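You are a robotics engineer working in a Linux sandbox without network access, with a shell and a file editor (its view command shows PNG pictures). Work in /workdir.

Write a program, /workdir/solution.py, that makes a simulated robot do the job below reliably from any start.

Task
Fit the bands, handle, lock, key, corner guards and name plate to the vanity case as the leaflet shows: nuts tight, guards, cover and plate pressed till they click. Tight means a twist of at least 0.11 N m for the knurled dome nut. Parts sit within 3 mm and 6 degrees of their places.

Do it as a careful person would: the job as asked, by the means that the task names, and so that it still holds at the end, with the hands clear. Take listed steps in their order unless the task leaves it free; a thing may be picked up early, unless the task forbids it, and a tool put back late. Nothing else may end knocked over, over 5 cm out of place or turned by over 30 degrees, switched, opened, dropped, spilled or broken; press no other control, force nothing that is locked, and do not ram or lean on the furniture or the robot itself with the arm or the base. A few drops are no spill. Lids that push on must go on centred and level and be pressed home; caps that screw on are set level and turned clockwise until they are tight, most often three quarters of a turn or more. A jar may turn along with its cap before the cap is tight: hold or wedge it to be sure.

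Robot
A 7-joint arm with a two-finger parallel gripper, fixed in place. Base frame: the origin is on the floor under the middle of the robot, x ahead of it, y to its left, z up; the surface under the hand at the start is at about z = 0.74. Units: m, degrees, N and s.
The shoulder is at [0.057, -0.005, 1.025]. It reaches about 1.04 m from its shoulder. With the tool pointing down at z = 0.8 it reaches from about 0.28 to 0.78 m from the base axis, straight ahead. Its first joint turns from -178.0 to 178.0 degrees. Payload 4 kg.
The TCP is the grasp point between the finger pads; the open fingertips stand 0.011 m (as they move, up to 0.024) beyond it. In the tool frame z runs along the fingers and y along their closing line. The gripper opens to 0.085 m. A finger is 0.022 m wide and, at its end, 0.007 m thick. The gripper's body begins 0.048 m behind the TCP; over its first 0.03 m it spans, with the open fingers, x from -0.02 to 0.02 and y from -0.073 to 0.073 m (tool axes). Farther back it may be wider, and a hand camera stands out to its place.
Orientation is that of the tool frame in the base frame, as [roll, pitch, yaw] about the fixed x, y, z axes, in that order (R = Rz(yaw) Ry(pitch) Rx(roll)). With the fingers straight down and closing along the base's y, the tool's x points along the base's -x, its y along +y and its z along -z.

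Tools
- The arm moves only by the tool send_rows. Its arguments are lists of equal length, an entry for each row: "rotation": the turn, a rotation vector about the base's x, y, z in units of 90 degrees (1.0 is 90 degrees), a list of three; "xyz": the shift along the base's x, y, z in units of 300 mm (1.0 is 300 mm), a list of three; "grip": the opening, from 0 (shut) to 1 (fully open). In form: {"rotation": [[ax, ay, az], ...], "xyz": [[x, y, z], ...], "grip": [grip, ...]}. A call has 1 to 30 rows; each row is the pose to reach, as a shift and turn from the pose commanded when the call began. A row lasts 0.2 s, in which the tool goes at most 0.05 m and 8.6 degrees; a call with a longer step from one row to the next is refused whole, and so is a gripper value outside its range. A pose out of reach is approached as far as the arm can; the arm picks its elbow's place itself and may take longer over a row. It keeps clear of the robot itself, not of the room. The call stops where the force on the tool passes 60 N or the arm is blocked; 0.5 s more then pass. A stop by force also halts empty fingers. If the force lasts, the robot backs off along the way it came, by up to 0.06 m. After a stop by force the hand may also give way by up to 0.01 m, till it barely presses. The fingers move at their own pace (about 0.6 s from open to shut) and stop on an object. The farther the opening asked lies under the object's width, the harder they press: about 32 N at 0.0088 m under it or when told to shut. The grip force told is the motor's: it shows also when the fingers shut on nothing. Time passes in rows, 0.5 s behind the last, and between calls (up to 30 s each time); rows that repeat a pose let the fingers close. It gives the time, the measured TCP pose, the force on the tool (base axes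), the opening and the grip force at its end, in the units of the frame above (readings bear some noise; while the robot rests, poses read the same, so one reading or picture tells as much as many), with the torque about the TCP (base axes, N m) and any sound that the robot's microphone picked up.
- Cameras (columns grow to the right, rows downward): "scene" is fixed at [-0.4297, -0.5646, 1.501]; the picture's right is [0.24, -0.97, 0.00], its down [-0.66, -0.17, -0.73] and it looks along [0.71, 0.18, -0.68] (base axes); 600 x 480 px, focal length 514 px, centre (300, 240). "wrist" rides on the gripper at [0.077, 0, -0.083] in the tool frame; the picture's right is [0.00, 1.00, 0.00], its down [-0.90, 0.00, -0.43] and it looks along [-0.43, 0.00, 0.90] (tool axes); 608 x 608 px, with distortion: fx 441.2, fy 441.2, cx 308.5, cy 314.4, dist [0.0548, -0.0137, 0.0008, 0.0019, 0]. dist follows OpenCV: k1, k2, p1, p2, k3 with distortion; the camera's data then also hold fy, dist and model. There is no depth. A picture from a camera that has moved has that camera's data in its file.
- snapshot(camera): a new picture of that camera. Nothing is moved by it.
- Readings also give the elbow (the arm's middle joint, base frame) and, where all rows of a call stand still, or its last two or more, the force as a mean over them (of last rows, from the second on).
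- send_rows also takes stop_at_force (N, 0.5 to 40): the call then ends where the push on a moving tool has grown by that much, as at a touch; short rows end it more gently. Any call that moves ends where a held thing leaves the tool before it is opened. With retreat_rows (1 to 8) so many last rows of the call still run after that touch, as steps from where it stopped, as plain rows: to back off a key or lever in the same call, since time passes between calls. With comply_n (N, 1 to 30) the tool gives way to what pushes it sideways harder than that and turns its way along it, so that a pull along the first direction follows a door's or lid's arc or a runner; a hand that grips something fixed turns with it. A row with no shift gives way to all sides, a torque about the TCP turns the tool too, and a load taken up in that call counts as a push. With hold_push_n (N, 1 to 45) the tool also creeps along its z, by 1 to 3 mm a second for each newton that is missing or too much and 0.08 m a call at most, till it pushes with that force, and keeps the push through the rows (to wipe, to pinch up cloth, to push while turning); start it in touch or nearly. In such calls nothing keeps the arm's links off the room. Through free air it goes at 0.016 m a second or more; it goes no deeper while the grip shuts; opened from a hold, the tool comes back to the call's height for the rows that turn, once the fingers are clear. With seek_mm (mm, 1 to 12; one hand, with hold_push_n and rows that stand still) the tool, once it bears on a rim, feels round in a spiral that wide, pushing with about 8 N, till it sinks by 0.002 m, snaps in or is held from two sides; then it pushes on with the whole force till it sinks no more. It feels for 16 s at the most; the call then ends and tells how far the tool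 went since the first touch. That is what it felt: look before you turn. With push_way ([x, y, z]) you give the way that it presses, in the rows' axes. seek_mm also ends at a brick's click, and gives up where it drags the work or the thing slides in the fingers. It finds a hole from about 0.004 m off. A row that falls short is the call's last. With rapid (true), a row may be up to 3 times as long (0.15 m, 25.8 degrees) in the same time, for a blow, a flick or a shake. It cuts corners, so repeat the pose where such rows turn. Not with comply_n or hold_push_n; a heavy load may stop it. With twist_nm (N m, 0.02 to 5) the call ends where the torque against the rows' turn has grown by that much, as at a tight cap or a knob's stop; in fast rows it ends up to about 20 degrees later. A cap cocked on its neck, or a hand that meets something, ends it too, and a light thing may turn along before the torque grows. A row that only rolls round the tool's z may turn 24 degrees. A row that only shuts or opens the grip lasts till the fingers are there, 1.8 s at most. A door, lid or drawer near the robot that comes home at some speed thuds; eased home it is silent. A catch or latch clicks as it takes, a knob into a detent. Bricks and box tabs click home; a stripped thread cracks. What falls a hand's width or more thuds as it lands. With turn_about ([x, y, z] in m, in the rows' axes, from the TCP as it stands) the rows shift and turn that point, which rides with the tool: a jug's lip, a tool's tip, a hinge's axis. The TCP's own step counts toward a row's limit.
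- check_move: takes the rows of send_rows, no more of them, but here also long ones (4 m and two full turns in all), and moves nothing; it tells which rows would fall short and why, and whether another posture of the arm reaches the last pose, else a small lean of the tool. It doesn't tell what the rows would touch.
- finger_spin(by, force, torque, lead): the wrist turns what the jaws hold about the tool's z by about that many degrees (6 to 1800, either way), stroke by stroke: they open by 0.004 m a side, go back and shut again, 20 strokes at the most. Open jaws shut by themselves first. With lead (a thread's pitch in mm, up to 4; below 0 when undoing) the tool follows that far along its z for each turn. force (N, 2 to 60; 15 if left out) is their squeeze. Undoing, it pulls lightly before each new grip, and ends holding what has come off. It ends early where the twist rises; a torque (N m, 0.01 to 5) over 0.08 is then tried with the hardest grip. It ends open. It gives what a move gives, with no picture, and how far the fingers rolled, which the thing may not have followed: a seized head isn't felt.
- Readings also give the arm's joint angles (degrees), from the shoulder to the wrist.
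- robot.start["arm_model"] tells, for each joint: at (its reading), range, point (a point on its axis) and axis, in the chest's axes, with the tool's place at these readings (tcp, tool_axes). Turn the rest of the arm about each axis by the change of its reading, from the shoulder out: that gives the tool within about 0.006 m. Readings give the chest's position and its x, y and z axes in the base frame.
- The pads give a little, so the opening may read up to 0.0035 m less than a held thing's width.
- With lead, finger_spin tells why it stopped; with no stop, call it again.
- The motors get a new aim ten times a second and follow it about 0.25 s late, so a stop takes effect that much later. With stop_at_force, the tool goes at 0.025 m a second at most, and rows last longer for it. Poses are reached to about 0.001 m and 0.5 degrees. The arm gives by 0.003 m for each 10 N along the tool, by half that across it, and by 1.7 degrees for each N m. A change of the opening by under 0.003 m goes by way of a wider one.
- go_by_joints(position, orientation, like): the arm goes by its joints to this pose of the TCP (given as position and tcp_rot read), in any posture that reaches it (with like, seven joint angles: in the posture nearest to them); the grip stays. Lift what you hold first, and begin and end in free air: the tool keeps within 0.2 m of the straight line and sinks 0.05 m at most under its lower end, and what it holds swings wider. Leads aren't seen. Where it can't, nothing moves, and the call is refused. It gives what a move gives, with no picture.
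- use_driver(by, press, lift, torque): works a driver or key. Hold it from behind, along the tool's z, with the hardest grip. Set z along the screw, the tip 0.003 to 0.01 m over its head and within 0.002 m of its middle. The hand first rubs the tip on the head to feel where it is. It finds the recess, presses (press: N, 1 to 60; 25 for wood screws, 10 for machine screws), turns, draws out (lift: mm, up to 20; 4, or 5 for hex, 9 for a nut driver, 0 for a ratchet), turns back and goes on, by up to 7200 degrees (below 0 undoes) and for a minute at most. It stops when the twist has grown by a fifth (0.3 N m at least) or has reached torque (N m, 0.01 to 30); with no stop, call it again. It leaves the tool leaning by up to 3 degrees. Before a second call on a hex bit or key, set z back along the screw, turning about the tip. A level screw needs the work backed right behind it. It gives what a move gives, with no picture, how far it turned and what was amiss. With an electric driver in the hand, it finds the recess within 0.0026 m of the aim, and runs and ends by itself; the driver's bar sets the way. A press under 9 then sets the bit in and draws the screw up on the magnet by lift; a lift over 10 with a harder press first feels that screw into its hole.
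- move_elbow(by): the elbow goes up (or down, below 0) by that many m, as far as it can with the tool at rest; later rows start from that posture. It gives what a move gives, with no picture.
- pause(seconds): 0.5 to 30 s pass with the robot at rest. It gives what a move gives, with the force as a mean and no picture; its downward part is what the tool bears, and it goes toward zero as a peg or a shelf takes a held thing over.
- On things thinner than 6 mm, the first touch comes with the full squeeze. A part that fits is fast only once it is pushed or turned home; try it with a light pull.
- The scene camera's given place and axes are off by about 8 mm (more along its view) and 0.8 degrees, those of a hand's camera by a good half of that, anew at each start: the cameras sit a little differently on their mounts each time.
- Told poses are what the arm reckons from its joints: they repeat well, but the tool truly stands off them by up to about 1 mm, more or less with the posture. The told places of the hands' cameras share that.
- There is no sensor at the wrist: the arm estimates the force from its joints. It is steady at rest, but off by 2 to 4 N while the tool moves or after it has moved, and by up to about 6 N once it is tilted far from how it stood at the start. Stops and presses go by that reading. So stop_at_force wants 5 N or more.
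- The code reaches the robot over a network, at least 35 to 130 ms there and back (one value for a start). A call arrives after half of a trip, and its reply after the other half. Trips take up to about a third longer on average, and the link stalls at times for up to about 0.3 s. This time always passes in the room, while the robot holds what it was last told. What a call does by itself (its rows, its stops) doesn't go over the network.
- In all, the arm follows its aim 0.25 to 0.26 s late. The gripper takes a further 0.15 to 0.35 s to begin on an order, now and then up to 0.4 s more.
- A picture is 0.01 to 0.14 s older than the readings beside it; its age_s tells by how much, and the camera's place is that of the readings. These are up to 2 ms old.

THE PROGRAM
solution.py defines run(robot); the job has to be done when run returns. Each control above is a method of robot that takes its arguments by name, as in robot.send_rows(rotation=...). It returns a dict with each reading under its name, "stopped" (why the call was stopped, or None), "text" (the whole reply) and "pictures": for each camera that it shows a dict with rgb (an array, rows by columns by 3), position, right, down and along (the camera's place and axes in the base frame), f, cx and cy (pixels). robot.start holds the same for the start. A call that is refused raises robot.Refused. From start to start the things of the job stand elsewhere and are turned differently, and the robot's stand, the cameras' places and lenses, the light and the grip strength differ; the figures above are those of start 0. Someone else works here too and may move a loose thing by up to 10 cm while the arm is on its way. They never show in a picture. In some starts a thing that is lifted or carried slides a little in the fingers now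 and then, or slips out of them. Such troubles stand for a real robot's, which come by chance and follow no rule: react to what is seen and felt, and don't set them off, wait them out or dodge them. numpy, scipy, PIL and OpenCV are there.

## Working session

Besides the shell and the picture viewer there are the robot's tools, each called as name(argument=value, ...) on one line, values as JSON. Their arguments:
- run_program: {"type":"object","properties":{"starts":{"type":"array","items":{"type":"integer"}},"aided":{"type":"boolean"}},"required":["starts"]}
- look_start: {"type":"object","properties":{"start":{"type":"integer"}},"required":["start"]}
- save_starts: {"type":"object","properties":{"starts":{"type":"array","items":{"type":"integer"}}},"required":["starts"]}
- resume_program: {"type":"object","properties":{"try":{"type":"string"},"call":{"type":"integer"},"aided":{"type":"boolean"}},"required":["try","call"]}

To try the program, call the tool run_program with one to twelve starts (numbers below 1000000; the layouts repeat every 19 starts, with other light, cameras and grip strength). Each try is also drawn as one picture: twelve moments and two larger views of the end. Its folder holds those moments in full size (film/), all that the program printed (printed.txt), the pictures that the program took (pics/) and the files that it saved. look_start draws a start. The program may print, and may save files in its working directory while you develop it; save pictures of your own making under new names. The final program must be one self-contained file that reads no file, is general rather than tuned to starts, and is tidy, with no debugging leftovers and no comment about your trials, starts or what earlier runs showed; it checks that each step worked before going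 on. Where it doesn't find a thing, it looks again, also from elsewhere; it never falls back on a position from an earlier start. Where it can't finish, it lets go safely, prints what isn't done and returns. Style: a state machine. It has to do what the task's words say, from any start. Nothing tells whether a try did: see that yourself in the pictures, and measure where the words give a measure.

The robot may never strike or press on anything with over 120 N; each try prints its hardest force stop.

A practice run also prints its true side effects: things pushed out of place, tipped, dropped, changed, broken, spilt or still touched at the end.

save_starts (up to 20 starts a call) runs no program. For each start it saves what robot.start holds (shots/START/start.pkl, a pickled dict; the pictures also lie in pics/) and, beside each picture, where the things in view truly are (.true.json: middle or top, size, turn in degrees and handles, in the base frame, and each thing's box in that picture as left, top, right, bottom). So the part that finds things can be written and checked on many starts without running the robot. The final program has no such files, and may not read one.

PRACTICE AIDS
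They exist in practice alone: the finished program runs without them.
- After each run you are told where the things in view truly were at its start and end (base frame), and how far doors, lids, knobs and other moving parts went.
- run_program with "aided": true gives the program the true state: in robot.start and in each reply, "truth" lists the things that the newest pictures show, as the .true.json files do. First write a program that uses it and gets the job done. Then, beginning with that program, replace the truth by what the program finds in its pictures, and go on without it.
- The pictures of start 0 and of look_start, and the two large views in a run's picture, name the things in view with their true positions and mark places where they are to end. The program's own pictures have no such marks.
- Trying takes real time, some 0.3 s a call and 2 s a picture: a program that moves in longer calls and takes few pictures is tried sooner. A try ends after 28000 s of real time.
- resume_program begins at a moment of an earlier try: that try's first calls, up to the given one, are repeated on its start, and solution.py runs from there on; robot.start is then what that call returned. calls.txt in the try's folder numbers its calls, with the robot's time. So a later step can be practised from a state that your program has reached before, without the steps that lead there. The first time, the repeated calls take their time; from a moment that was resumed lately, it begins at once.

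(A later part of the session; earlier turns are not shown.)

```bash
cd /workdir && cat src/h_job.py | sed -n 1,330p
```

```text
# ---------------------------------------------------------------- the job

class State(Enum):
    SURVEY = auto()         # find the case and the leaflet from high up
    CALIBRATE = auto()      # work out how the hand's camera sits, and find the parts
    CHOOSE = auto()         # choose the part for the leaflet's next step
    SEARCH = auto()         # look for a part whose place is not known
    INSPECT = auto()        # measure how the part lies
    PLAN = auto()           # choose a grasp and a seat
    PICK = auto()
    SET_ASIDE = auto()      # put the part down where it can be taken in a better way
    ALIGN = auto()          # bring the part over its seat by sight
    INSERT = auto()         # lower it by touch
    PRESS = auto()
    SCREW = auto()
    VERIFY = auto()
    REVIEW = auto()         # look the finished case over
    CENTRE = auto()
    RECOVER = auto()
    FINISH = auto()
    END = auto()


TABLE_GUESS = 0.74
SURVEY_HEIGHT = 0.48
SURVEY_STOPS = [(0.43, a) for a in (54, 18, -18, -54)] + [(0.70, a) for a in (-60, -36, -12, 12, 36, 60)]
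CALIBRATION_STOPS = ((0.27, -140, 25), (0.25, -70, 8), (0.25, 0, 30), (0.22, 0, 0), (0.25, 70, 8), (0.27, 140, 25))
PATIENCE = 10               # setbacks in one step after which the job is given up
TOLERANCE = 3 * MM, 6.0


class Job:
    """A state machine: each state is a method that gives the next state or raises Setback."""

    def __init__(self, robot):
        self.arm = Arm(robot)
        self.todo = list(LEAFLET_STEPS)
        self.table = None
        self.cast = np.zeros(2)
        self.views = []         # the latest pictures of what is being worked on
        self.part = None
        self.grasp = None
        self.step = None        # the leaflet's step that the part is on its way to, if it is not to be set aside
        self.held = None        # the pose of the part in the tool's frame
        self.last_seen = None   # where a part was before it went missing
        self.setbacks = self.reviews = 0
        self.attempts = 0       # at fitting the part as it is held now

    def run(self):
        state = State.SURVEY
        state = getattr(self, "first", state)  #DBG
        while state is not State.END:
            dbg("==", state.name, self.todo and self.todo[0][0].name); keep(self, state.name)  #DBG
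            try:
                state = getattr(self, state.name.lower())()
            except (Setback, self.arm.robot.Refused) as setback:
                dbg("SETBACK", state.name, self.todo and self.todo[0][0].name, setback)  #DBG
                self.setbacks += 1
                if state is State.FINISH:
                    state = State.END
                elif self.setbacks < PATIENCE:
                    state = State.RECOVER
                else:
                    print(f"Giving up: {setback}.")
                    state = State.FINISH
        if self.todo:
            print("Not done:", ", ".join(kind.name for kind, _ in self.todo))

    # ------------------------------------------------------------ looking

    def look(self):
        view = self.arm.look()
        view.balance(self.cast)
        return view

    def look_at(self, points, distance, count=2, without=None):
        """Pictures of the points from so many sides."""
        arm, views = self.arm, []
        for _ in range(count):
            T = viewpoint(points, distance, self.table.room(without), arm.joints, [view.eye for view in views])
            arm.travel(T, self.table.room())
            if self.held is None and arm.asked < WIDE_OPEN:
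                arm.grip(WIDE_OPEN)
            views.append(self.look())
        return views

    def sweep(self, middle):
        """Pictures from high up of the table to both sides of a heading."""
        self.arm.line(moved(self.arm.aim, UP * max(TABLE_GUESS + 0.37 - self.arm.aim[2, 3], 0)))
        views = []
        for radius, bearing in SURVEY_STOPS:
            eye = shift(*SHOULDER[:2], TABLE_GUESS + SURVEY_HEIGHT) @ turn("z", middle + bearing) @ shift(radius)
            T = eye @ turn("z", -90) @ turn("x", 180) @ inv(CAMERA_MOUNT)
            if joints_for(T) is not None:
                self.arm.jump(T)
                views.append(self.look())
        return views

    def see_case(self, views):
        """Follow the case, which may have slid a little; tell if it shows about where it was."""
        table = self.table
        things = [thing for thing in table.mounted() + table.loose if thing.middle[2] > table.case.pose[2, 3] - 0.01]
        if self.held is not None:
            things.append(Thing(self.part.shape, views[-1].tool @ self.held))
        views = [view.screened([planes for thing in things for planes in thing.planes]) for view in views]
        guess = table.standing(table.case.pose)
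        found = fit(CASE, views, guess, leeway(0.7, 0.25, 0.05, 0.2))
        if found.score < 0.7:
            guesses = [guess @ turn("z", a) for a in (0, -1, 1, -2, 2, -4, 4)]
            slid = home_in(CASE, views, guesses, 0.02, leeway(3, 0.25, 0.05, 1))
            found = slid if slid.score > found.score + 0.05 else found
        dbg("case", found, inv(table.case.pose) @ found.pose)  #DBG
        if found.score > 0.45:
            table.case.pose = found.pose
        return found.score > 0.45

    def find_case_anew(self):
        table = self.table
        view, = self.look_at(apply(table.case.pose, CASE.corners), 0.42, 1)
        found = find_case([view], table.level)
        dbg("case anew", found)  #DBG
        if found.score < 0.25:
            raise Setback("the case is not to be seen")
        table.case.pose = table.standing(found.pose)

    def see_held(self, view):
        """Measure how the part sits in the fingers, where it may have slid or swung."""
        part, pinch = self.part, self.grasp.pinch
        if not self.arm.holds(pinch.width):
            raise Setback(f"the {part.kind.name} is not in the fingers")
        guess = view.tool @ self.held
        middle = apply(guess, part.shape.middle)
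        view = view.among_fingers(screens([self.table.case, *self.table.mounted()], view.eye, middle, part.shape.radius))
        axes = view.tool @ shift(*(self.held @ pinch.axes)[:3, 3])
        play = 0.3 if pinch.flat else 2
        steady = np.r_[2 * MM, 0.5 * MM, 0.4 * MM, np.radians([play, 3 if part.kind.symmetry else 0.3, play])]
        loose = np.r_[3 * MM, 0.5 * MM, 1.5 * MM, np.radians([play, 6, play])]
        found = fit(part.shape, [view], guess, steady, axes=axes)
        slides = [axes @ shift(x * MM, 0, z * MM) @ turn("y", a) @ inv(axes) @ guess
                  for x, z, a in itertools.product(range(-9, 10, 3), (-3, 0, 3), (-24, -14, -6, 0, 6, 14, 24))]
        slides.sort(key=lambda T: -nearness(part.shape, view, T))
        fits = [found] + [fit(part.shape, [view], T, loose, axes=axes) for T in slides[:6]]
        evidence = [agreement(part.shape, [view], f.pose, 2.5, (0.3, 1))[0] + 0.07 * (f is found) for f in fits]
        dbg("held", found, inv(axes) @ found.pose @ inv(guess) @ axes, "alt", evidence[0], max(evidence[1:]), inv(axes) @ fits[1 + np.argmax(evidence[1:])].pose @ inv(guess) @ axes)  #DBG
        found = fits[np.argmax(evidence)]
        if found is not fits[0]: dbg("SLID", part.kind.name)  #DBG
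        shot(view, [(part.shape, found.pose)], "held")  #DBG
        if found.score < 0.3:
            raise Setback(f"the {part.kind.name} does not sit in the fingers as it should")
        self.hold(inv(view.tool) @ found.pose)

    def see_holders(self, view):
        """How far the parts that this one goes into sit off their seats, as a shift in the case's frame."""
        table, offsets = self.table, []
        for holder, thing in zip(table.fitted, table.mounted()):
            if holder.kind is HOLDERS.get(self.part.kind):
                others = [table.case, Thing(self.part.shape, view.tool @ self.held), *table.mounted(holder)]
                seen = view.screened(screens(others, view.eye, thing.middle, thing.shape.radius))
                found = fit(thing.shape, [seen], table.case.pose @ holder.place, leeway(0.5, 0.03, 0.05, 1), (4, 3, 2))
                dbg("holder", found, inv(table.case.pose @ holder.place) @ found.pose)  #DBG
                shot(seen, [(thing.shape, found.pose)], "holder")  #DBG
                offsets.append((inv(table.case.pose) @ found.pose - holder.place)[:2, 3] * (found.score > 0.5))
        return shift(*np.clip(np.mean(offsets, axis=0), -MM, MM)) if offsets else np.eye(4)

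    def see_fitted(self, part, views):
        """The fit of a part near its seat."""
        table = self.table
        place = table.case.pose @ part.place
        others = [table.case, *table.loose, *table.mounted(part)]
        middle = apply(place, part.shape.middle)
        views = [view.screened(screens(others, view.eye, middle, part.shape.radius)) for view in views]
        fits = [fit(part.shape, views, place @ shift(x * MM), leeway(2, 0.4, 0.4, 2)) for x in (0, -3, 3)]
        found = max(fits, key=lambda f: f.score + 0.03 * (f is fits[0]))
        dbg("fitted", part.kind.name, found, inv(place) @ found.pose)  #DBG
        shot(views[0], [(part.shape, found.pose), (CASE, table.case.pose)], "verify")  #DBG
        return found

    # ------------------------------------------------------------ states that find things

    def survey(self):
        scene = View(self.arm.robot.snapshot(camera="scene")["pictures"]["scene"])
        rough, = spot_oblong([scene], "red", TABLE_GUESS + CASE_SIZE[2] * MM, *CASE_SIZE[:2])
        self.views = self.sweep(heading((rough.pose if rough.score > 0.3 else self.arm.pose)[:3, 3] - SHOULDER))
        self.cast = self.cast + colour_cast(self.views)
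        for view in self.views:
            view.balance(self.cast)
        case = find_case(self.views, TABLE_GUESS)
        dbg("case", case)  #DBG
        if case.score < 0.2:
            raise Setback("the case is not to be seen")
        self.table = Table(case.pose)
        self.table.fixtures += find_leaflet(self.views, self.table.level)
        return State.CALIBRATE

    def calibrate(self):
        """Find how the hand's camera sits from pictures of the case, and then all things in the pictures so far."""
        case, room = self.table.case.pose, self.table.room()
        views, fits = [], []
        for distance, facing, tilt in CALIBRATION_STOPS:
            facing += heading(case[:3, 3] - SHOULDER)
            poses = [aimed(case[:3, 3], case[:3, 3] + d * (turn("z", facing) @ turn("y", a))[:3, 2], facing)
                     for d in (distance, distance + 0.05) for a in (tilt, tilt - 12, tilt + 12)]
            free = [T for T in poses if joints_for(T) is not None and room.clearance(T, WIDE_OPEN) > 45]
            if free:
                self.arm.travel(free[0], room)
                views.append(self.look())
                guesses = [moved(case, z * UP) @ turn("z", a + b) for z in (0, -0.008, 0.008) for a in (0, 180) for b in (0, -2, 2)]
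                fits.append(home_in(CASE, views[-1:], guesses, 0.025, leeway(10, 10, 2, 2)))
                dbg("calibration", fits[-1])  #DBG
        good = [(view, found.pose) for view, found in zip(views, fits) if found.score > 0.7]
        if len(good) < 4:
            raise Setback("the case is not where it was")
        self.arm.camera_error, case = hand_eye(*zip(*good))
        dbg("hand eye", self.arm.camera_error, case)  #DBG
        self.views += views
        for view in self.views:
            view.camera = view.tool @ CAMERA_MOUNT @ self.arm.camera_error
        self.table = table = Table(case)
        table.fixtures += find_leaflet(self.views, table.level)
        table.trays = find_trays(self.views, table.level)
        table.bare = floor_map(self.views, "table", table.level) > 0
        table.take_stock(self.views)
        dbg("stock", len(table.fixtures), len(table.trays), len(table.loose), *table.loose)  #DBG
        return State.CHOOSE

    def choose(self):
        if not self.todo:
            return State.REVIEW
        parts = [part for part in self.table.loose if part.kind is self.todo[0][0]]
        if not parts or self.last_seen is not None:
            return State.SEARCH
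        on_case = self.table.case.pose[2, 3] - 0.02
        self.part = max(parts, key=lambda part: part.score - 0.2 * len(part.failed) + (part.middle[2] > on_case))
        return State.INSPECT

    def search(self):
        table, kind = self.table, self.todo[0][0]
        missing = table.missing(kind)
        for views in self.search_pictures(kind):
            table.take_stock(views)
            dbg("stock", *table.loose)  #DBG
            if table.missing(kind) < max(missing, 1):
                return State.CHOOSE
        raise Setback(f"a {kind.name} is not to be seen")

    def search_pictures(self, kind):
        """Pictures to look for a part in: round its last place, of the whole table, and of all that is like it."""
        table, views = self.table, []
        place, self.last_seen = self.last_seen, None
        if place is not None:
            around = np.r_[place[:2], table.ground(place) + 0.01] + ring(0.07, 0, sides=8)
            views += self.look_at(around, 0.32, 3)
            yield views
        views += self.sweep(heading(table.case.pose[:3, 3] - SHOULDER) + wrap(11 * self.setbacks + 11, 36))
        yield views
        doubtful = [part for part in table.loose if part.kind.material == kind.material and part.score < 0.7]
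        table.loose = [part for part in table.loose if part not in doubtful]
        blots = sorted(table.blots(views, kind.material), key=lambda blot: abs(np.log(blot.size / kind.shape.radius / 2)))
        visited = []
        for blot in blots:
            if len(visited) < 8 and all(np.linalg.norm(blot.place - other) > 0.06 for other in visited):
                visited.append(blot.place)
                with contextlib.suppress(Setback):
                    yield self.look_at(blot.place + ring(kind.shape.radius, 0, sides=8), 0.2 + 0.8 * kind.shape.radius)

    def inspect(self):
        part, table = self.part, self.table
        self.views = self.look_at(apply(part.pose, part.shape.corners), 0.165 + 0.8 * part.shape.radius, 2, part)
        found = table.match(part.kind, self.views, part.middle, 0.01, without=part, hint=part.pose)
        dbg("match", part.kind.name, found)  #DBG
        if found.score < RECOGNISED - 0.05:
            table.loose.remove(part)
            table.mirages.append(part)
            self.last_seen = part.middle
            raise Setback(f"the {part.kind.name} is not where it was")
        part.pose, part.score = table.refine(part, self.views, found.pose).pose, found.score
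        return State.PLAN

    def plan(self):
        part, table = self.part, self.table
        case, room = table.case.pose, table.room(part)
        steps = [step for step in self.todo if step[0] is part.kind]
        goals = [(T, 0.0) for _, place in steps for T in part.kind.twins(case @ place)]
        grasp = direct = best_grasp(part.kind, part.pose, goals, room, part.failed, 1 if part.kind is NUT else 90)
        if (direct is None or direct.cost > 4 + 3 * part.set_aside) and part.set_aside < 6:
            goals = interim_goals(part.kind, part.pose, table.free_spots(part))
            grasp = best_grasp(part.kind, part.pose, goals, room, part.failed) or direct
        if grasp is None:
            part.score -= 0.3
            raise Setback(f"there is no way to take the {part.kind.name}")
        self.grasp, self.step = grasp, None
        if grasp is direct:
            self.step = min(steps, key=lambda step: gap(case @ step[1], grasp.goal)[0])
            part.place = inv(case) @ grasp.goal
            if part.kind is NUT:
                start = inv(case) @ stroke_start(case @ self.step[1], room) @ inv(grasp.tool)
                part.place = pose(start[:3, :3], part.place[:3, 3])
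        dbg("grasp", part.kind.name, grasp.pinch.width, grasp.tool, grasp.opening, grasp.cost, self.step and self.step[1], grasp.goal)  #DBG
        return State.PICK

    # ------------------------------------------------------------ states that handle a part

    def hold(self, held):
        self.held = held
        self.arm.load = None if held is None else apply(held, self.part.shape.corners)

    def let_go(self):
        arm = self.arm
        self.part.pose = arm.pose @ self.held
        arm.grip(self.grasp.pinch.width + LET_GO)
        self.hold(None)
        self.table.loose.append(self.part)
        arm.line(arm.aim @ shift(z=-0.035), step=0.012)

    def pick(self):
        arm, part, grasp, table = self.arm, self.part, self.grasp, self.table
        width = grasp.pinch.width
        part.failed.append(grasp.tool)
        arm.grip(grasp.opening)
        arm.travel(part.pose @ grasp.tool @ shift(z=-0.035), table.room())
        view = self.look()
        found = table.refine(part, [view, *self.views], part.pose)
        share, length = agreement(part.shape, table.unblocked([view], part.middle, part.shape.radius, part), found.pose, 2)
        dbg("before grasp", found, (share, length))  #DBG
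        if length > 40 and share < 0.4:
            raise Setback(f"the {part.kind.name} has been moved")
        part.pose = found.pose
        take = part.pose @ grasp.tool
        arm.line(take @ shift(z=-0.018))
        if arm.feel(take, 8, 0.004) and gap(arm.pose, take)[0] > 2 * MM:
```

```bash
cd /workdir && cat src/h_job.py | sed -n 331,600p
```

```text
            raise Setback("the fingers have met something")
        if grasp.pinch.under and table.room(part).clearance(take, width) < 1.6:
            arm.grip(width + 2.5)
            arm.feel(moved(arm.aim, -3 * MM * UP), 5)
        dbg("at grasp", inv(take) @ arm.pose)  #DBG
        arm.grip(width - 10)
        if not arm.holds(width):
            raise Setback(f"the fingers have missed the {part.kind.name}")
        table.loose.remove(part)
        self.hold(shift(z=(inv(arm.pose) @ take)[2, 3]) @ inv(grasp.tool))
        self.attempts = 0
        if arm.feel(moved(arm.aim, 0.03 * UP), 8, 0.005):
            if self.step is None or gap(part.pose, table.case.pose @ part.place)[0] > 6 * MM:
                self.let_go()
                raise Setback(f"the {part.kind.name} is stuck")
            arm.line(take)
            if part.kind is NUT:
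                return State.SCREW
            self.let_go()
            return State.VERIFY
        if not arm.holds(width):
            raise Setback(f"the {part.kind.name} is not in the fingers")
        part.failed.pop()
        return State.ALIGN if self.step else State.SET_ASIDE

    def set_aside(self):
        arm, goal = self.arm, self.grasp.goal
        arm.travel(moved(goal @ inv(self.held), 0.035 * UP), self.table.room())
        if not self.attempts:
            self.see_held(self.look())
        arm.line(moved(goal @ inv(self.held), (0.03 if self.attempts else 0.012) * UP))
        if not arm.feel(moved(goal @ inv(self.held), -0.01 * UP), 5):
            raise Setback("there is nothing to set the part down on")
        self.part.set_aside += 1
        self.let_go()
        return State.INSPECT

    def over_seat(self, height):
        """The tool's pose with the part so high (mm) over its seat; a guard comes in from outside its corner."""
        aside = np.clip(height / 12, 0, 1.7) * MM if self.part.kind is GUARD else 0
        return self.grasp.goal @ shift(aside, aside, height * MM) @ inv(self.held)

    def height(self):
        """How high (mm) the held part is over its seat."""
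        return (inv(self.grasp.goal) @ self.arm.pose @ self.held)[2, 3] / MM

    def align(self):
        arm, part, grasp, table = self.arm, self.part, self.grasp, self.table
        grasp.goal = table.case.pose @ part.place
        for height in part.kind.entry + np.array([45, 6, 6, 6]):
            arm.travel(self.over_seat(height), table.room())
            view = self.look()
            self.see_held(view)
            if not self.see_case([view]):
                self.find_case_anew()
                raise Setback("the case has been moved")
            grasp.goal = table.case.pose @ self.see_holders(view) @ part.place
            if best_goal(self.held, grasp.pinch.width, [(grasp.goal, 0)], table.room(), grasp.pinch.under + 1.5) is None:
                self.attempts += 1
                raise Setback(f"the {part.kind.name} cannot be fitted as it is held")
            distance, angle = gap(self.over_seat(height), arm.aim)
            if height < part.kind.entry + 10 and distance < 2.5 * MM and angle < 3:
                return State.INSERT
        raise Setback(f"the {part.kind.name} does not keep still")

    def insert(self):
        arm, kind = self.arm, self.part.kind
        seated = NUT_TRAVEL + 2.7 if kind is NUT else self.grasp.pinch.under + 1.5
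        arm.clicks = 0
        arm.line(self.over_seat(kind.entry + 3))
        arm.feel(self.over_seat(-4), 6)
        dbg("lowered", kind.name, inv(self.grasp.goal) @ arm.pose @ self.held, arm.clicks, arm.stopped[:20])  #DBG
        if not arm.clicks and self.height() > seated:
            arm.push(8, seek_mm=2 + min(self.setbacks, 2))
            dbg("SOUGHT", kind.name, inv(self.grasp.goal) @ arm.pose @ self.held, arm.clicks, arm.stopped)  #DBG
        if not arm.clicks:
            self.see_held(self.look())
            dbg("seated", inv(self.grasp.goal) @ arm.pose @ self.held)  #DBG
            if self.height() > seated + 0.8 or kind.misfit(arm.pose @ self.held, self.grasp.goal)[1] > TOLERANCE[1]:
                raise Setback(f"the {kind.name} does not go in")
        if kind.fastening:
            return State.SCREW if kind.fastening == "screw" else State.PRESS
        self.let_go()
        return State.VERIFY

    def press(self):
        """Press the part till it clicks: first as it is held, then with the fingertips on top of it."""
        arm = self.arm
        for force in (10, 18):
            if not arm.clicks:
                arm.push(force)
                dbg("PUSHED", force, self.height(), arm.clicks)  #DBG
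        holding = arm.pose
        self.let_go()
        if not arm.clicks:
            above = arm.aim
            arm.grip(self.grasp.pinch.width - 14)
            arm.feel(holding, 6, 0.004)
            for force in (15, 25, 35):
                if not arm.clicks:
                    arm.push(force)
                    dbg("PRESSED", force, inv(holding) @ arm.pose, arm.clicks)  #DBG
            arm.line(above, step=0.012)
        if not arm.clicks:
            raise Setback(f"the {self.part.kind.name} has not clicked")
        return State.VERIFY

    def screw(self):
        """Run the nut down and tighten it, and feel from its height whether it has come home.

        The fingers alone slip on the nut before it is safely tight, so for the last strokes their tips
        press the bridge down; the stack then springs back against the nut.
        """
        arm, part = self.arm, self.part
        opening = NUT_WIDTH + LET_GO
        place = self.table.case.pose @ part.place
        start = pose((place @ self.grasp.tool)[:3, :3], apply(place, (fingertip(NUT_WIDTH) + 2.5) * MM * UP))
        arm.push(4, STROKE)
        arm.grip(opening)
        self.hold(None)
        part.pose = place
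        self.table.loose.append(part)
        rest = NUT_TRAVEL
        while True:
            for height in np.arange(rest, -THREAD_PITCH / 2, -THREAD_PITCH * 3 * STROKE / 360):
                arm.line(moved(start, max(height, 0) * MM * UP))
                arm.ratchet(3, STROKE, opening)
            for _ in range(2):
                arm.line(moved(start, -2 * MM * UP))
                arm.grip(0)
                bridge = arm.push(8, STROKE - 4)[2, 3]
                arm.grip(opening)
                arm.line(moved(start, 0.5 * MM * UP) @ turn("z", STROKE - 4))
            arm.line(start)
            arm.ratchet(2, STROKE, opening)
            arm.line(moved(start, 0.02 * UP))
            arm.grip(0)
            arm.feel(moved(start, 0.008 * UP), 5)
            before, rest = rest, (arm.push(5)[2, 3] - bridge) / MM - NUT_HEIGHT
            dbg("nut rest", rest, (bridge - start[2, 3]) / MM)  #DBG
            arm.line(moved(start, 0.035 * UP), step=0.012)
            arm.grip(opening)
            if -1 < rest < 0.1 or abs(rest) < 1 and before - rest < 0.25:
                return State.VERIFY
            if rest < -1 or before - rest < 0.25:
                part.pose = moved(place, rest * MM * UP)
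                raise Setback("the nut has not taken the thread")

    def verify(self):
        part, table = self.part, self.table
        table.loose.remove(part)
        try:
            for count in (0, 2):
                corners = apply(part.pose, part.shape.corners)
                views = self.look_at(corners, 0.18 + 0.6 * part.shape.radius, count) or [self.look()]
                self.see_case(views)
                found = self.see_fitted(part, views)
                distance, angle = part.kind.misfit(found.pose, table.case.pose @ part.place)
                if found.score > 0.5 and distance < TOLERANCE[0] - 0.5 * MM and angle < TOLERANCE[1] - 1:
                    break
            else:
                raise Setback(f"the {part.kind.name} does not sit in its place")
        except Setback:
            table.loose.append(part)
            raise
        part.pose = inv(table.case.pose) @ found.pose
        table.fitted.append(part)
        self.todo = [step for step in self.todo if step is not self.step]
        self.setbacks = 0
        return State.CHOOSE

    def review(self):
        """See that all parts are still in their places; the handle and the key are free to have moved."""
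        table = self.table
        views = self.look_at(apply(table.case.pose, CASE.corners), 0.27, 3)
        self.see_case(views)
        self.reviews += 1
        for part in table.fitted:
            found = self.see_fitted(part, views)
            distance, angle = part.kind.misfit(found.pose, table.case.pose @ part.place)
            if part.kind is HANDLE and distance > 1.8 * MM and found.score > 0.5 and self.reviews < 3:
                self.part, part.pose = part, inv(table.case.pose) @ found.pose
                return State.CENTRE
            if part.kind is KEY and self.reviews < 3 and (found.score < 0.4 or angle > TOLERANCE[1] - 1):
                self.part, part.pose, self.step = part, found.pose, (KEY, part.place)
                table.fitted.remove(part)
                table.loose.append(part)
                self.todo.append(self.step)
                return State.VERIFY
        return State.FINISH

    def centre(self):
        """Slide the handle back to the middle of its saddles."""
        arm, part, table = self.arm, self.part, self.table
        at, goal = table.case.pose @ part.pose, table.case.pose @ part.place
        grasp = self.grasp = best_grasp(part.kind, at, [(goal, 0.0)], table.room(part))
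        if grasp is None:
            raise Setback("there is no way to take the handle")
        arm.grip(grasp.opening)
        arm.travel(at @ grasp.tool @ shift(z=-0.035), table.room())
        if not arm.feel(at @ grasp.tool, 8, 0.004):
            arm.grip(grasp.pinch.width - 10)
            arm.feel(moved(arm.aim, goal[:3, 0] * (goal[:3, 0] @ (goal - at)[:3, 3])), 6, 0.001)
            arm.grip(grasp.opening)
        arm.line(arm.aim @ shift(z=-0.035), step=0.012)
        return State.REVIEW

    # ------------------------------------------------------------ states for when something has gone wrong

    def recover(self):
        """Back away, and go on with the part that is still in the hand or else with empty fingers."""
        arm, table = self.arm, self.table
        if table is None or table.bare is None:
            return State.SURVEY
        arm.rest()
        if self.held is not None and arm.opening < arm.asked + 0.9:
            self.last_seen = apply(arm.pose @ self.held, self.part.shape.middle)
            self.hold(None)
        if self.held is None:
            if table.room().clearance(arm.pose, arm.opening) < 15:
                arm.grip(max(arm.opening + 4, self.grasp.opening if self.grasp else 0))
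                arm.line(arm.aim @ shift(z=-0.04), step=0.012)
            return State.CHOOSE
        if table.room().clearance(arm.pose, arm.opening, arm.load) < 15:
            arm.feel(moved(arm.aim, 0.04 * UP), 10, 0.005)
        self.attempts += 1
        if self.step and self.attempts < 3:
            return State.ALIGN
        goals = interim_goals(self.part.kind, arm.pose @ self.held, table.free_spots(self.part))
        goals = [(T, cost + 3 * (gap(T, self.grasp.goal)[0] < 0.04)) for T, cost in goals]
        self.grasp.goal, self.step = best_goal(self.held, arm.opening + LET_GO, goals, table.room(), 8), None
        return State.FINISH if self.grasp.goal is None else State.SET_ASIDE

    def finish(self):
        """Put down what is still in the hand, and take the hand clear of everything."""
        arm = self.arm
        if self.held is not None:
            arm.feel(moved(arm.aim, (self.table.level - arm.aim[2, 3]) * UP), 5, 0.005)
            self.let_go()
        arm.line(moved(arm.aim, np.clip(TABLE_GUESS + 0.25 - arm.aim[2, 3], 0, 0.15) * UP))
        return State.END


def run(robot):
    Job(robot).run()
```

```bash
cd /workdir && cat src/g_find.py
```

```text
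# ---------------------------------------------------------------- finding the things on the table

WOOD_TINT = np.array([0.23, 0.42])
CELL = 0.01
FLOOR_GRID = np.dstack(np.meshgrid(np.arange(-0.8, 1.3, CELL), np.arange(-1.2, 1.2, CELL), 0.0))


def colour_cast(views):
    """How far the camera's colours are off, judged by the trays."""
    wood = np.hstack([view.tints()[:2, view.material("wood") & view.open > 0] for view in views])
    return np.median(wood, axis=1) - WOOD_TINT if wood.size > 20000 else np.zeros(2)


def floor_map(views, material, z):
    """For each cell of a level, the pictures that show the material there less those that show another, over all."""
    votes = counts = 0
    for view in views:
        pixels = view.project(FLOOR_GRID + z * UP)
        seen = view.shows(pixels)
        votes = votes + seen * (2.0 * view.shows(pixels, view.material(material)) - 1)
        counts = counts + seen
    return np.float32(votes / np.maximum(counts, 1))


def spot(views, material, level, inside, outside, count=1):
    """Rough poses at which the inside points (mm) of a big thing show its material and the outside ones don't."""
    maps = {z: floor_map(views, material, level + z * MM) for z in {*inside[:, 2], *outside[:, 2]}}
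    maps = {z: np.where(votes == 0, 0.2, (votes + 1) / 2) for z, votes in maps.items()}
    spins = np.arange(0, 360, 4)
    scores = np.zeros((len(spins), *FLOOR_GRID.shape[:2]), np.float32)
    for score, spin in zip(scores, spins):
        for points, weight in ((inside, 1.0), (outside, -0.6)):
            for (x, y, _), z in zip(np.round(apply(turn("z", spin), points) * MM / CELL).astype(int), points[:, 2]):
                score += np.roll(maps[z], (-y, -x), (0, 1)) * (weight / len(points))
    found = []
    for _ in range(count):
        k, row, column = np.unravel_index(scores.argmax(), scores.shape)
        found.append(Fit(shift(*FLOOR_GRID[row, column, :2], level) @ turn("z", spins[k]), scores.max()))
        scores[:, np.linalg.norm(FLOOR_GRID - FLOOR_GRID[row, column], axis=2) < 0.24] = -1
    return found


def spot_oblong(views, material, level, length, width, count=1):
    steps = np.linspace(-1, 1, 5)
    lattice = np.array([[a, b, 0] for a in steps for b in steps])
    rim = lattice[np.abs(lattice).max(axis=1) == 1]
    return spot(views, material, level, lattice * (length / 2 - 10, width / 2 - 10, 0),
                rim * (length / 2 + 10, width / 2 + 10, 0), count)


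def best_views(shape, T, views, count):
    """The pictures that show the most of a thing."""
    lengths = [view.outline(shape, T)[3].sum() for view in views]
    return [views[i] for i in np.argsort(lengths)[::-1][:count] if lengths[i] > 0.3 * max(lengths)]


def home_in(shape, views, guesses, radius, sigma, slack=5):
    """The best fit of a big thing that is within the radius of one of the guesses."""
    views = best_views(shape, guesses[0], views, 3)
    starts = search(shape, views[0], guesses, radius, slack) if views else []
    fits = [fit(shape, views, start.pose, sigma, (12, 8, 8, 5, 3, 2)) for start in starts]
    return max(fits, key=lambda f: f.score, default=Fit(guesses[0]))


def find_case(views, table):
    rough, = spot_oblong(views, "red", table + CASE_SIZE[2] * MM, *CASE_SIZE[:2])
    guesses = [rough.pose @ turn("z", a + b) for a in (0, 180) for b in range(-12, 13, 2)]
    return home_in(CASE, views, guesses, 0.04, leeway(10, 10, 0.5, 3))


def find_leaflet(views, table):
    def on_board(places):
        return apply(LEAFLET_LEAN, [(0, y, z) for y, z in places]).round()

    heights = (10, 60, 120, 180, 240)
    inside = on_board(itertools.product(np.linspace(-200, 200, 13), heights))
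    outside = np.vstack([on_board(itertools.product((-230, 230), heights)), [(-20, y, 0) for y in range(-200, 201, 50)]])
    rough, = spot(views, "paper", table, inside, outside)
    traced = [view.traced(view.material("print")) for view in views]
    guesses = [rough.pose @ turn("z", a) for a in range(-10, 11, 2)]
    found = home_in(LEAFLET, traced, guesses, 0.03, leeway(20, 1, 0.1, 3), 9)
    return [Thing(LEAFLET_STAND, found.pose if found.score > 0.3 else rough.pose)] if rough.score > 0.2 else []


def find_trays(views, table):
    trays = []
    for rough in spot_oblong(views, "wood", table + 9 * MM, *np.ptp(BOARD, axis=0)[:2], count=2):
        guesses = [moved(rough.pose, -9 * MM * UP) @ turn("z", a + b) for a in (0, 180) for b in range(-6, 7, 2)]
        fits = [(home_in(shape, views, guesses, 0.025, leeway(10, 0.5, 0.1, 3)), shape) for shape in (RAIL_TRAY, BLOCK_TRAY)]
        found, shape = max(fits, key=lambda item: item[0].score)
        if found.score > 0.4:
            trays.append(Thing(shape, found.pose))
    return trays


def hand_eye(views, cases):
    """How the hand's camera sits off its told place, and the case's pose, from the case as each picture has it."""
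    seen = [inv(view.camera) @ T for view, T in zip(views, cases)]
    level = shift(*cases[0][:3, 3]) @ turn("z", heading(cases[0][:3, 0]))

    def misses(x):
        errors = [inv(level @ nudge(x[6:])) @ view.tool @ CAMERA_MOUNT @ nudge(x[:6]) @ C for view, C in zip(views, seen)]
        return np.r_[np.ravel([np.r_[E[:3, 3], rotvec(E)] / leeway(0.3, 0.3, 0.1, 0.05) for E in errors]),
                     x / np.r_[leeway(5, 8, 0.5, 0.5), leeway(50, 50, 0.15, 5)]]

    x = least_squares(misses, np.zeros(12), x_scale=1e-3, loss="soft_l1").x
    return nudge(x[:6]), level @ nudge(x[6:])


@dataclass(eq=False)
class Part(Thing):
    kind: Kind = None
    score: float = 0.0
    failed: list = field(default_factory=list)      # the grasps that have not worked
    place: np.ndarray = None                        # its seat in the case's frame
    set_aside: int = 0                              # how often it has been put down to be taken anew


@dataclass
class Blot:
    """A patch of one material in a picture."""
    view: View
    pixels: tuple
    place: np.ndarray
    size: float
    area: float     # mm squared

    def lies_on(self, things):
        solids = [apply(thing.pose, solid) for thing in things for solid in thing.shape.solids]
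        return self.view.cover_of(solids)[self.pixels].mean() > 0.2


class Table:
    """What is known of the things on the table."""

    def __init__(self, case):
        self.case = Thing(CASE_BODY, case)
        self.level = case[2, 3] - CASE_SIZE[2] * MM
        self.trays, self.loose, self.fitted = [], [], []
        self.fixtures = [Thing(ROBOT_STAND, shift(*SHOULDER))]
        self.bare = None
        self.mirages = []       # parts that a closer look has not borne out

    def standing(self, T):
        """The pose next to T in which the case stands level on the table."""
        return shift(*T[:2, 3], self.level + CASE_SIZE[2] * MM) @ turn("z", heading(T[:3, 0]))

    def mounted(self, without=None):
        return [Thing(part.shape, self.case.pose @ part.pose) for part in self.fitted if part is not without]

    def room(self, without=None):
        things = [self.case, *self.fixtures, *self.trays, *self.loose, *self.mounted(without)]
        return Room(self.level, [thing for thing in things if thing is not without])

    def unblocked(self, views, middle, radius, without=None):
        """The pictures that face a place, with all that may stand before it as screens."""
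        things = [t for t in (self.case, *self.fixtures, *self.loose, *self.mounted()) if t is not without]
        return [view.screened(screens(things, view.eye, middle, radius)) for view in views
                if view.shows(view.project(middle + ring(radius / 2, 0, sides=6))).any()]

    def ground(self, place):
        """The height of what a thing at that place would lie on."""
        for thing, top in ((self.case, CASE_SIZE[2]), *((tray, 9) for tray in self.trays)):
            if depth_outside(thing.planes[0], np.r_[place[:2], self.level + 4 * MM]) < 0:
                return self.level + top * MM
        return self.level

    def merit(self, kind, views, found):
        """How well a fit explains the pictures: by its edges, and by filling a patch of its material."""
        fill, overlap = [], []
        for view in views:
            cover = view.cover_of([apply(found.pose, solid) for solid in kind.shape.solids]) & view.open
            patch = view.material(kind.material)
            both = np.count_nonzero(cover & patch)
            around = cv2.dilate(cover, np.ones((15, 15), np.uint8)) & patch
            fill.append(both / (np.count_nonzero(cover) + 1))
            overlap.append(both / (np.count_nonzero(cover | around) + 1))
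        corners = apply(found.pose, kind.shape.corners)
        sunk = max(self.level - corners[:, 2].min(), -depth_outside(self.case.planes[0], corners).min())
        return (2 * found.score + max(overlap)) / 3 * min(max(fill) / 0.6, 1) - max(sunk / MM - 4, 0) / 30

    def match(self, kind, views, place, radius, without=None, hint=None, lead=None):
        """The best fit of a kind of part lying within the radius of a place.

        Where a hint tells how it is expected to lie there, its edges will do without its colour.
        """
        views = self.unblocked(views, place, kind.shape.radius + radius, without)
        foot = shift(*place[:2], self.ground(place))
        views = best_views(kind.shape, foot @ kind.lying(0, 0), views, 3)
        if not views:
            return Fit(foot)
        lead = lead or views[0]
        step = min(15, round(0.3 / kind.shape.radius))
        slack = 2 * round(0.0016 * lead.focal[0] / np.linalg.norm(lead.eye - place)) + 1
        starts = [] if hint is None else [hint]
        for rests, count in ((kind.rests[:1], 2), (kind.rests[1:], 3)):
            guesses = [foot @ turn("z", a) @ kind.lying(tilt, side) for tilt, side in rests
                       for a in range(0, 360 if tilt % 180 else int(kind.symmetry) or 1, step)]
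            starts += [start.pose for start in search(kind.shape, lead, guesses, radius, slack, count)]
        fits = [fit(kind.shape, views, T, leeway(6, 6, 6, 8), (10, 8, 5, 3, 2)) for T in starts]
        for found in fits:
            unusual = lean(found.pose[:3, 2]) > kind.rests[0][0] + 35
            by_edges = 0 if hint is None else found.score - 0.2
            found.score = max(self.merit(kind, views, found), by_edges) - 0.04 * unusual
        return max(fits, key=lambda f: f.score, default=Fit(foot))

    def refine(self, part, views, guess):
        """The pose of a loose part, taken to lie flat unless the pictures speak against it."""
        views = self.unblocked(views, part.middle, part.shape.radius, part)
        free = fit(part.shape, views, guess, leeway(2, 2, 4, 4), (5, 3, 2, 2))
        ups = [twin[2, :3] for rest in part.kind.rests for twin in part.kind.twins(part.kind.lying(*rest))]
        up = free.pose[:3, :3] @ max(ups, key=lambda up: up @ free.pose[2, :3])
        middle = shift(*apply(free.pose, part.shape.middle))
        level = middle @ nudge(np.r_[0, 0, 0, np.cross(up, UP)]) @ inv(middle) @ free.pose
        flat = fit(part.shape, views, level, leeway(2, 2, 0.02, 4), (4, 3, 2))
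        dbg("refine", free, flat)  #DBG
        shot(views[0], [(part.shape, free.pose)], "refine")  #DBG
        return flat if lean(up) < 7 and flat.score > free.score - 0.025 else free

    def blots(self, views, material):
        """The patches of a material that no known thing accounts for."""
        known = [apply(t.pose, s) for t in (*self.fixtures, *self.loose, *self.mounted()) for s in t.shape.solids]
        known += [apply(self.case.pose, solid) for solid in CASE_TRIM]
        found = []
        for view in views:
            ahead = [solid for solid in known if apply(inv(view.camera), solid)[:, 2].max() > 0.05]
            mask = view.material(material) & (1 - cv2.dilate(view.cover_of(ahead), np.ones((7, 7), np.uint8)))
            count, labels, stats, centres = cv2.connectedComponentsWithStats(mask)
            for k in range(1, count):
                place = view.on_level(centres[k], self.case.pose[2, 3] + 0.008)
                if self.ground(place) < self.level + 0.05:
                    place = view.on_level(centres[k], self.level + 0.015)
                scale = np.linalg.norm(place - view.eye) / view.focal[0]
                size, area = np.hypot(*stats[k, 2:4]) * scale, stats[k, 4] * (scale / MM) ** 2
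                if area > 90 and size < 0.35 and self.over_table(place):
                    cut = np.any(cv2.dilate(np.uint8(labels == k), None) > view.open)
                    found.append((scale + cut, Blot(view, np.nonzero(labels == k), place, size, area)))
        return [blot for _, blot in sorted(found, key=lambda item: item[0])]

    def over_table(self, place):
        near = np.linalg.norm(FLOOR_GRID[..., :2] - place[:2], axis=2) < 0.05
        within_reach = np.linalg.norm((place - SHOULDER)[:2]) < 1.0
        return within_reach and (self.ground(place) > self.level or self.bare[near].mean() > 0.15)

    def free_spots(self, part):
        """A few places within easy reach where there is room for the part and the hand, with their costs."""
        inland = cv2.erode(np.uint8(self.bare), np.ones((9, 9), np.uint8)) > 0
        for tray in self.trays:
            inland |= depth_outside(tray.planes[0], FLOOR_GRID + (self.level + 4 * MM) * UP) < 0
        standing = np.vstack([apply(t.pose, t.shape.corners) for t in (self.case, *self.trays, *self.fixtures[1:])])
        rim = ConvexHull(standing[:, :2]).equations
        inland &= (FLOOR_GRID[..., :2] @ rim[:, :2].T + rim[:, 2]).max(axis=2) < -0.05
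        cells = FLOOR_GRID[inland] + (self.level + 4 * MM) * UP
        points = self.room(part).points
        space = cKDTree(points[:, :2]).query(cells[:, :2])[0] - part.shape.radius
        walls = cKDTree(points[points[:, 2] > self.level + 0.06, :2]).query(cells[:, :2])[0]
        for thing in (self.case, *self.fixtures):
            space[depth_outside(thing.planes[0], cells) < 0] = 0
        reach = np.linalg.norm((cells - SHOULDER)[:, :2], axis=1)
        cost = ((reach - 0.5) / 0.16) ** 2 + 0.02 / np.maximum(space, 1e-4) + (0.07 / (walls + 1e-4)) ** 2
        spots = []
        while len(spots) < 3 and cost.min(initial=9) < 5:
            cell = cells[cost.argmin()]
            spots.append((np.r_[cell[:2], self.ground(cell)], cost.min()))
            cost[np.linalg.norm(cells - cell, axis=1) < 0.09] = 9
        return spots

    def missing(self, kind):
        return (sum(k is kind for k, _ in LEAFLET_STEPS)
                - sum(part.kind is kind for part in self.loose + self.fitted))

    def take_stock(self, views):
        """Add the parts that show in the pictures and are not yet known."""
        for tray in self.trays:
            if tray.shape is BLOCK_TRAY and self.missing(KEY) > 0:
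                stand = tray.pose @ seat(*KEY_STAND, 9)
                found = fit(KEY.shape, [view.screened(tray.planes) for view in views], stand, leeway(1.5, 0.5, 2, 2), (4, 3, 2))
                if found.score > 0.25 and found.length > 40:
                    self.admit(Part(KEY.shape, found.pose, KEY, found.score + 0.25))
        for material in ("brass", "dark", "leather", "steel"):
            kinds = [kind for kind in dict.fromkeys(k for k, _ in LEAFLET_STEPS[len(self.fitted):]) if kind.material == material]
            if any(self.missing(kind) > 0 for kind in kinds):
                tried = []
                while self.recognise(views, kinds, self.blots(views, material), tried):
                    pass
        self.loose.sort(key=lambda part: part.score)
        for part in list(self.loose):
            if self.missing(part.kind) < 0:
                self.loose.remove(part)

    def recognise(self, views, kinds, blots, tried):
        """Add the parts that the blots turn out to be, and note the places of the other blots as tried."""
        new = []
        for blot in blots:
            if blot.lies_on(new) or sum(np.linalg.norm(blot.place - place) < 0.02 for place in tried) > 1:
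                continue
            fits = [(self.match(kind, views, blot.place, min(abs(blot.size / 2 - kind.shape.radius) + 0.015, 0.08),
                                lead=blot.view), kind)
                    for kind in kinds if blot.area > 0.12 * (kind.shape.radius / MM) ** 2]
            found, kind = max(fits, key=lambda item: item[0].score, default=(Fit(None), None))
            if found.score > RECOGNISED and self.admit(Part(kind.shape, found.pose, kind, found.score)):
                new.append(self.loose[-1])
            else:
                tried.append(blot.place)
        return new

    def admit(self, part):
        """Add a part, unless another is there already or closer looks have spoken against it."""
        def near(other):
            return np.linalg.norm(other.middle - part.middle) < 0.012

        doubts = sum(near(other) and other.kind is part.kind for other in self.mirages)
        if any(map(near, self.loose)) or doubts and part.score < RECOGNISED + 0.12 * doubts:
            return False
        self.loose.append(part)
        return True


RECOGNISED = 0.5
```

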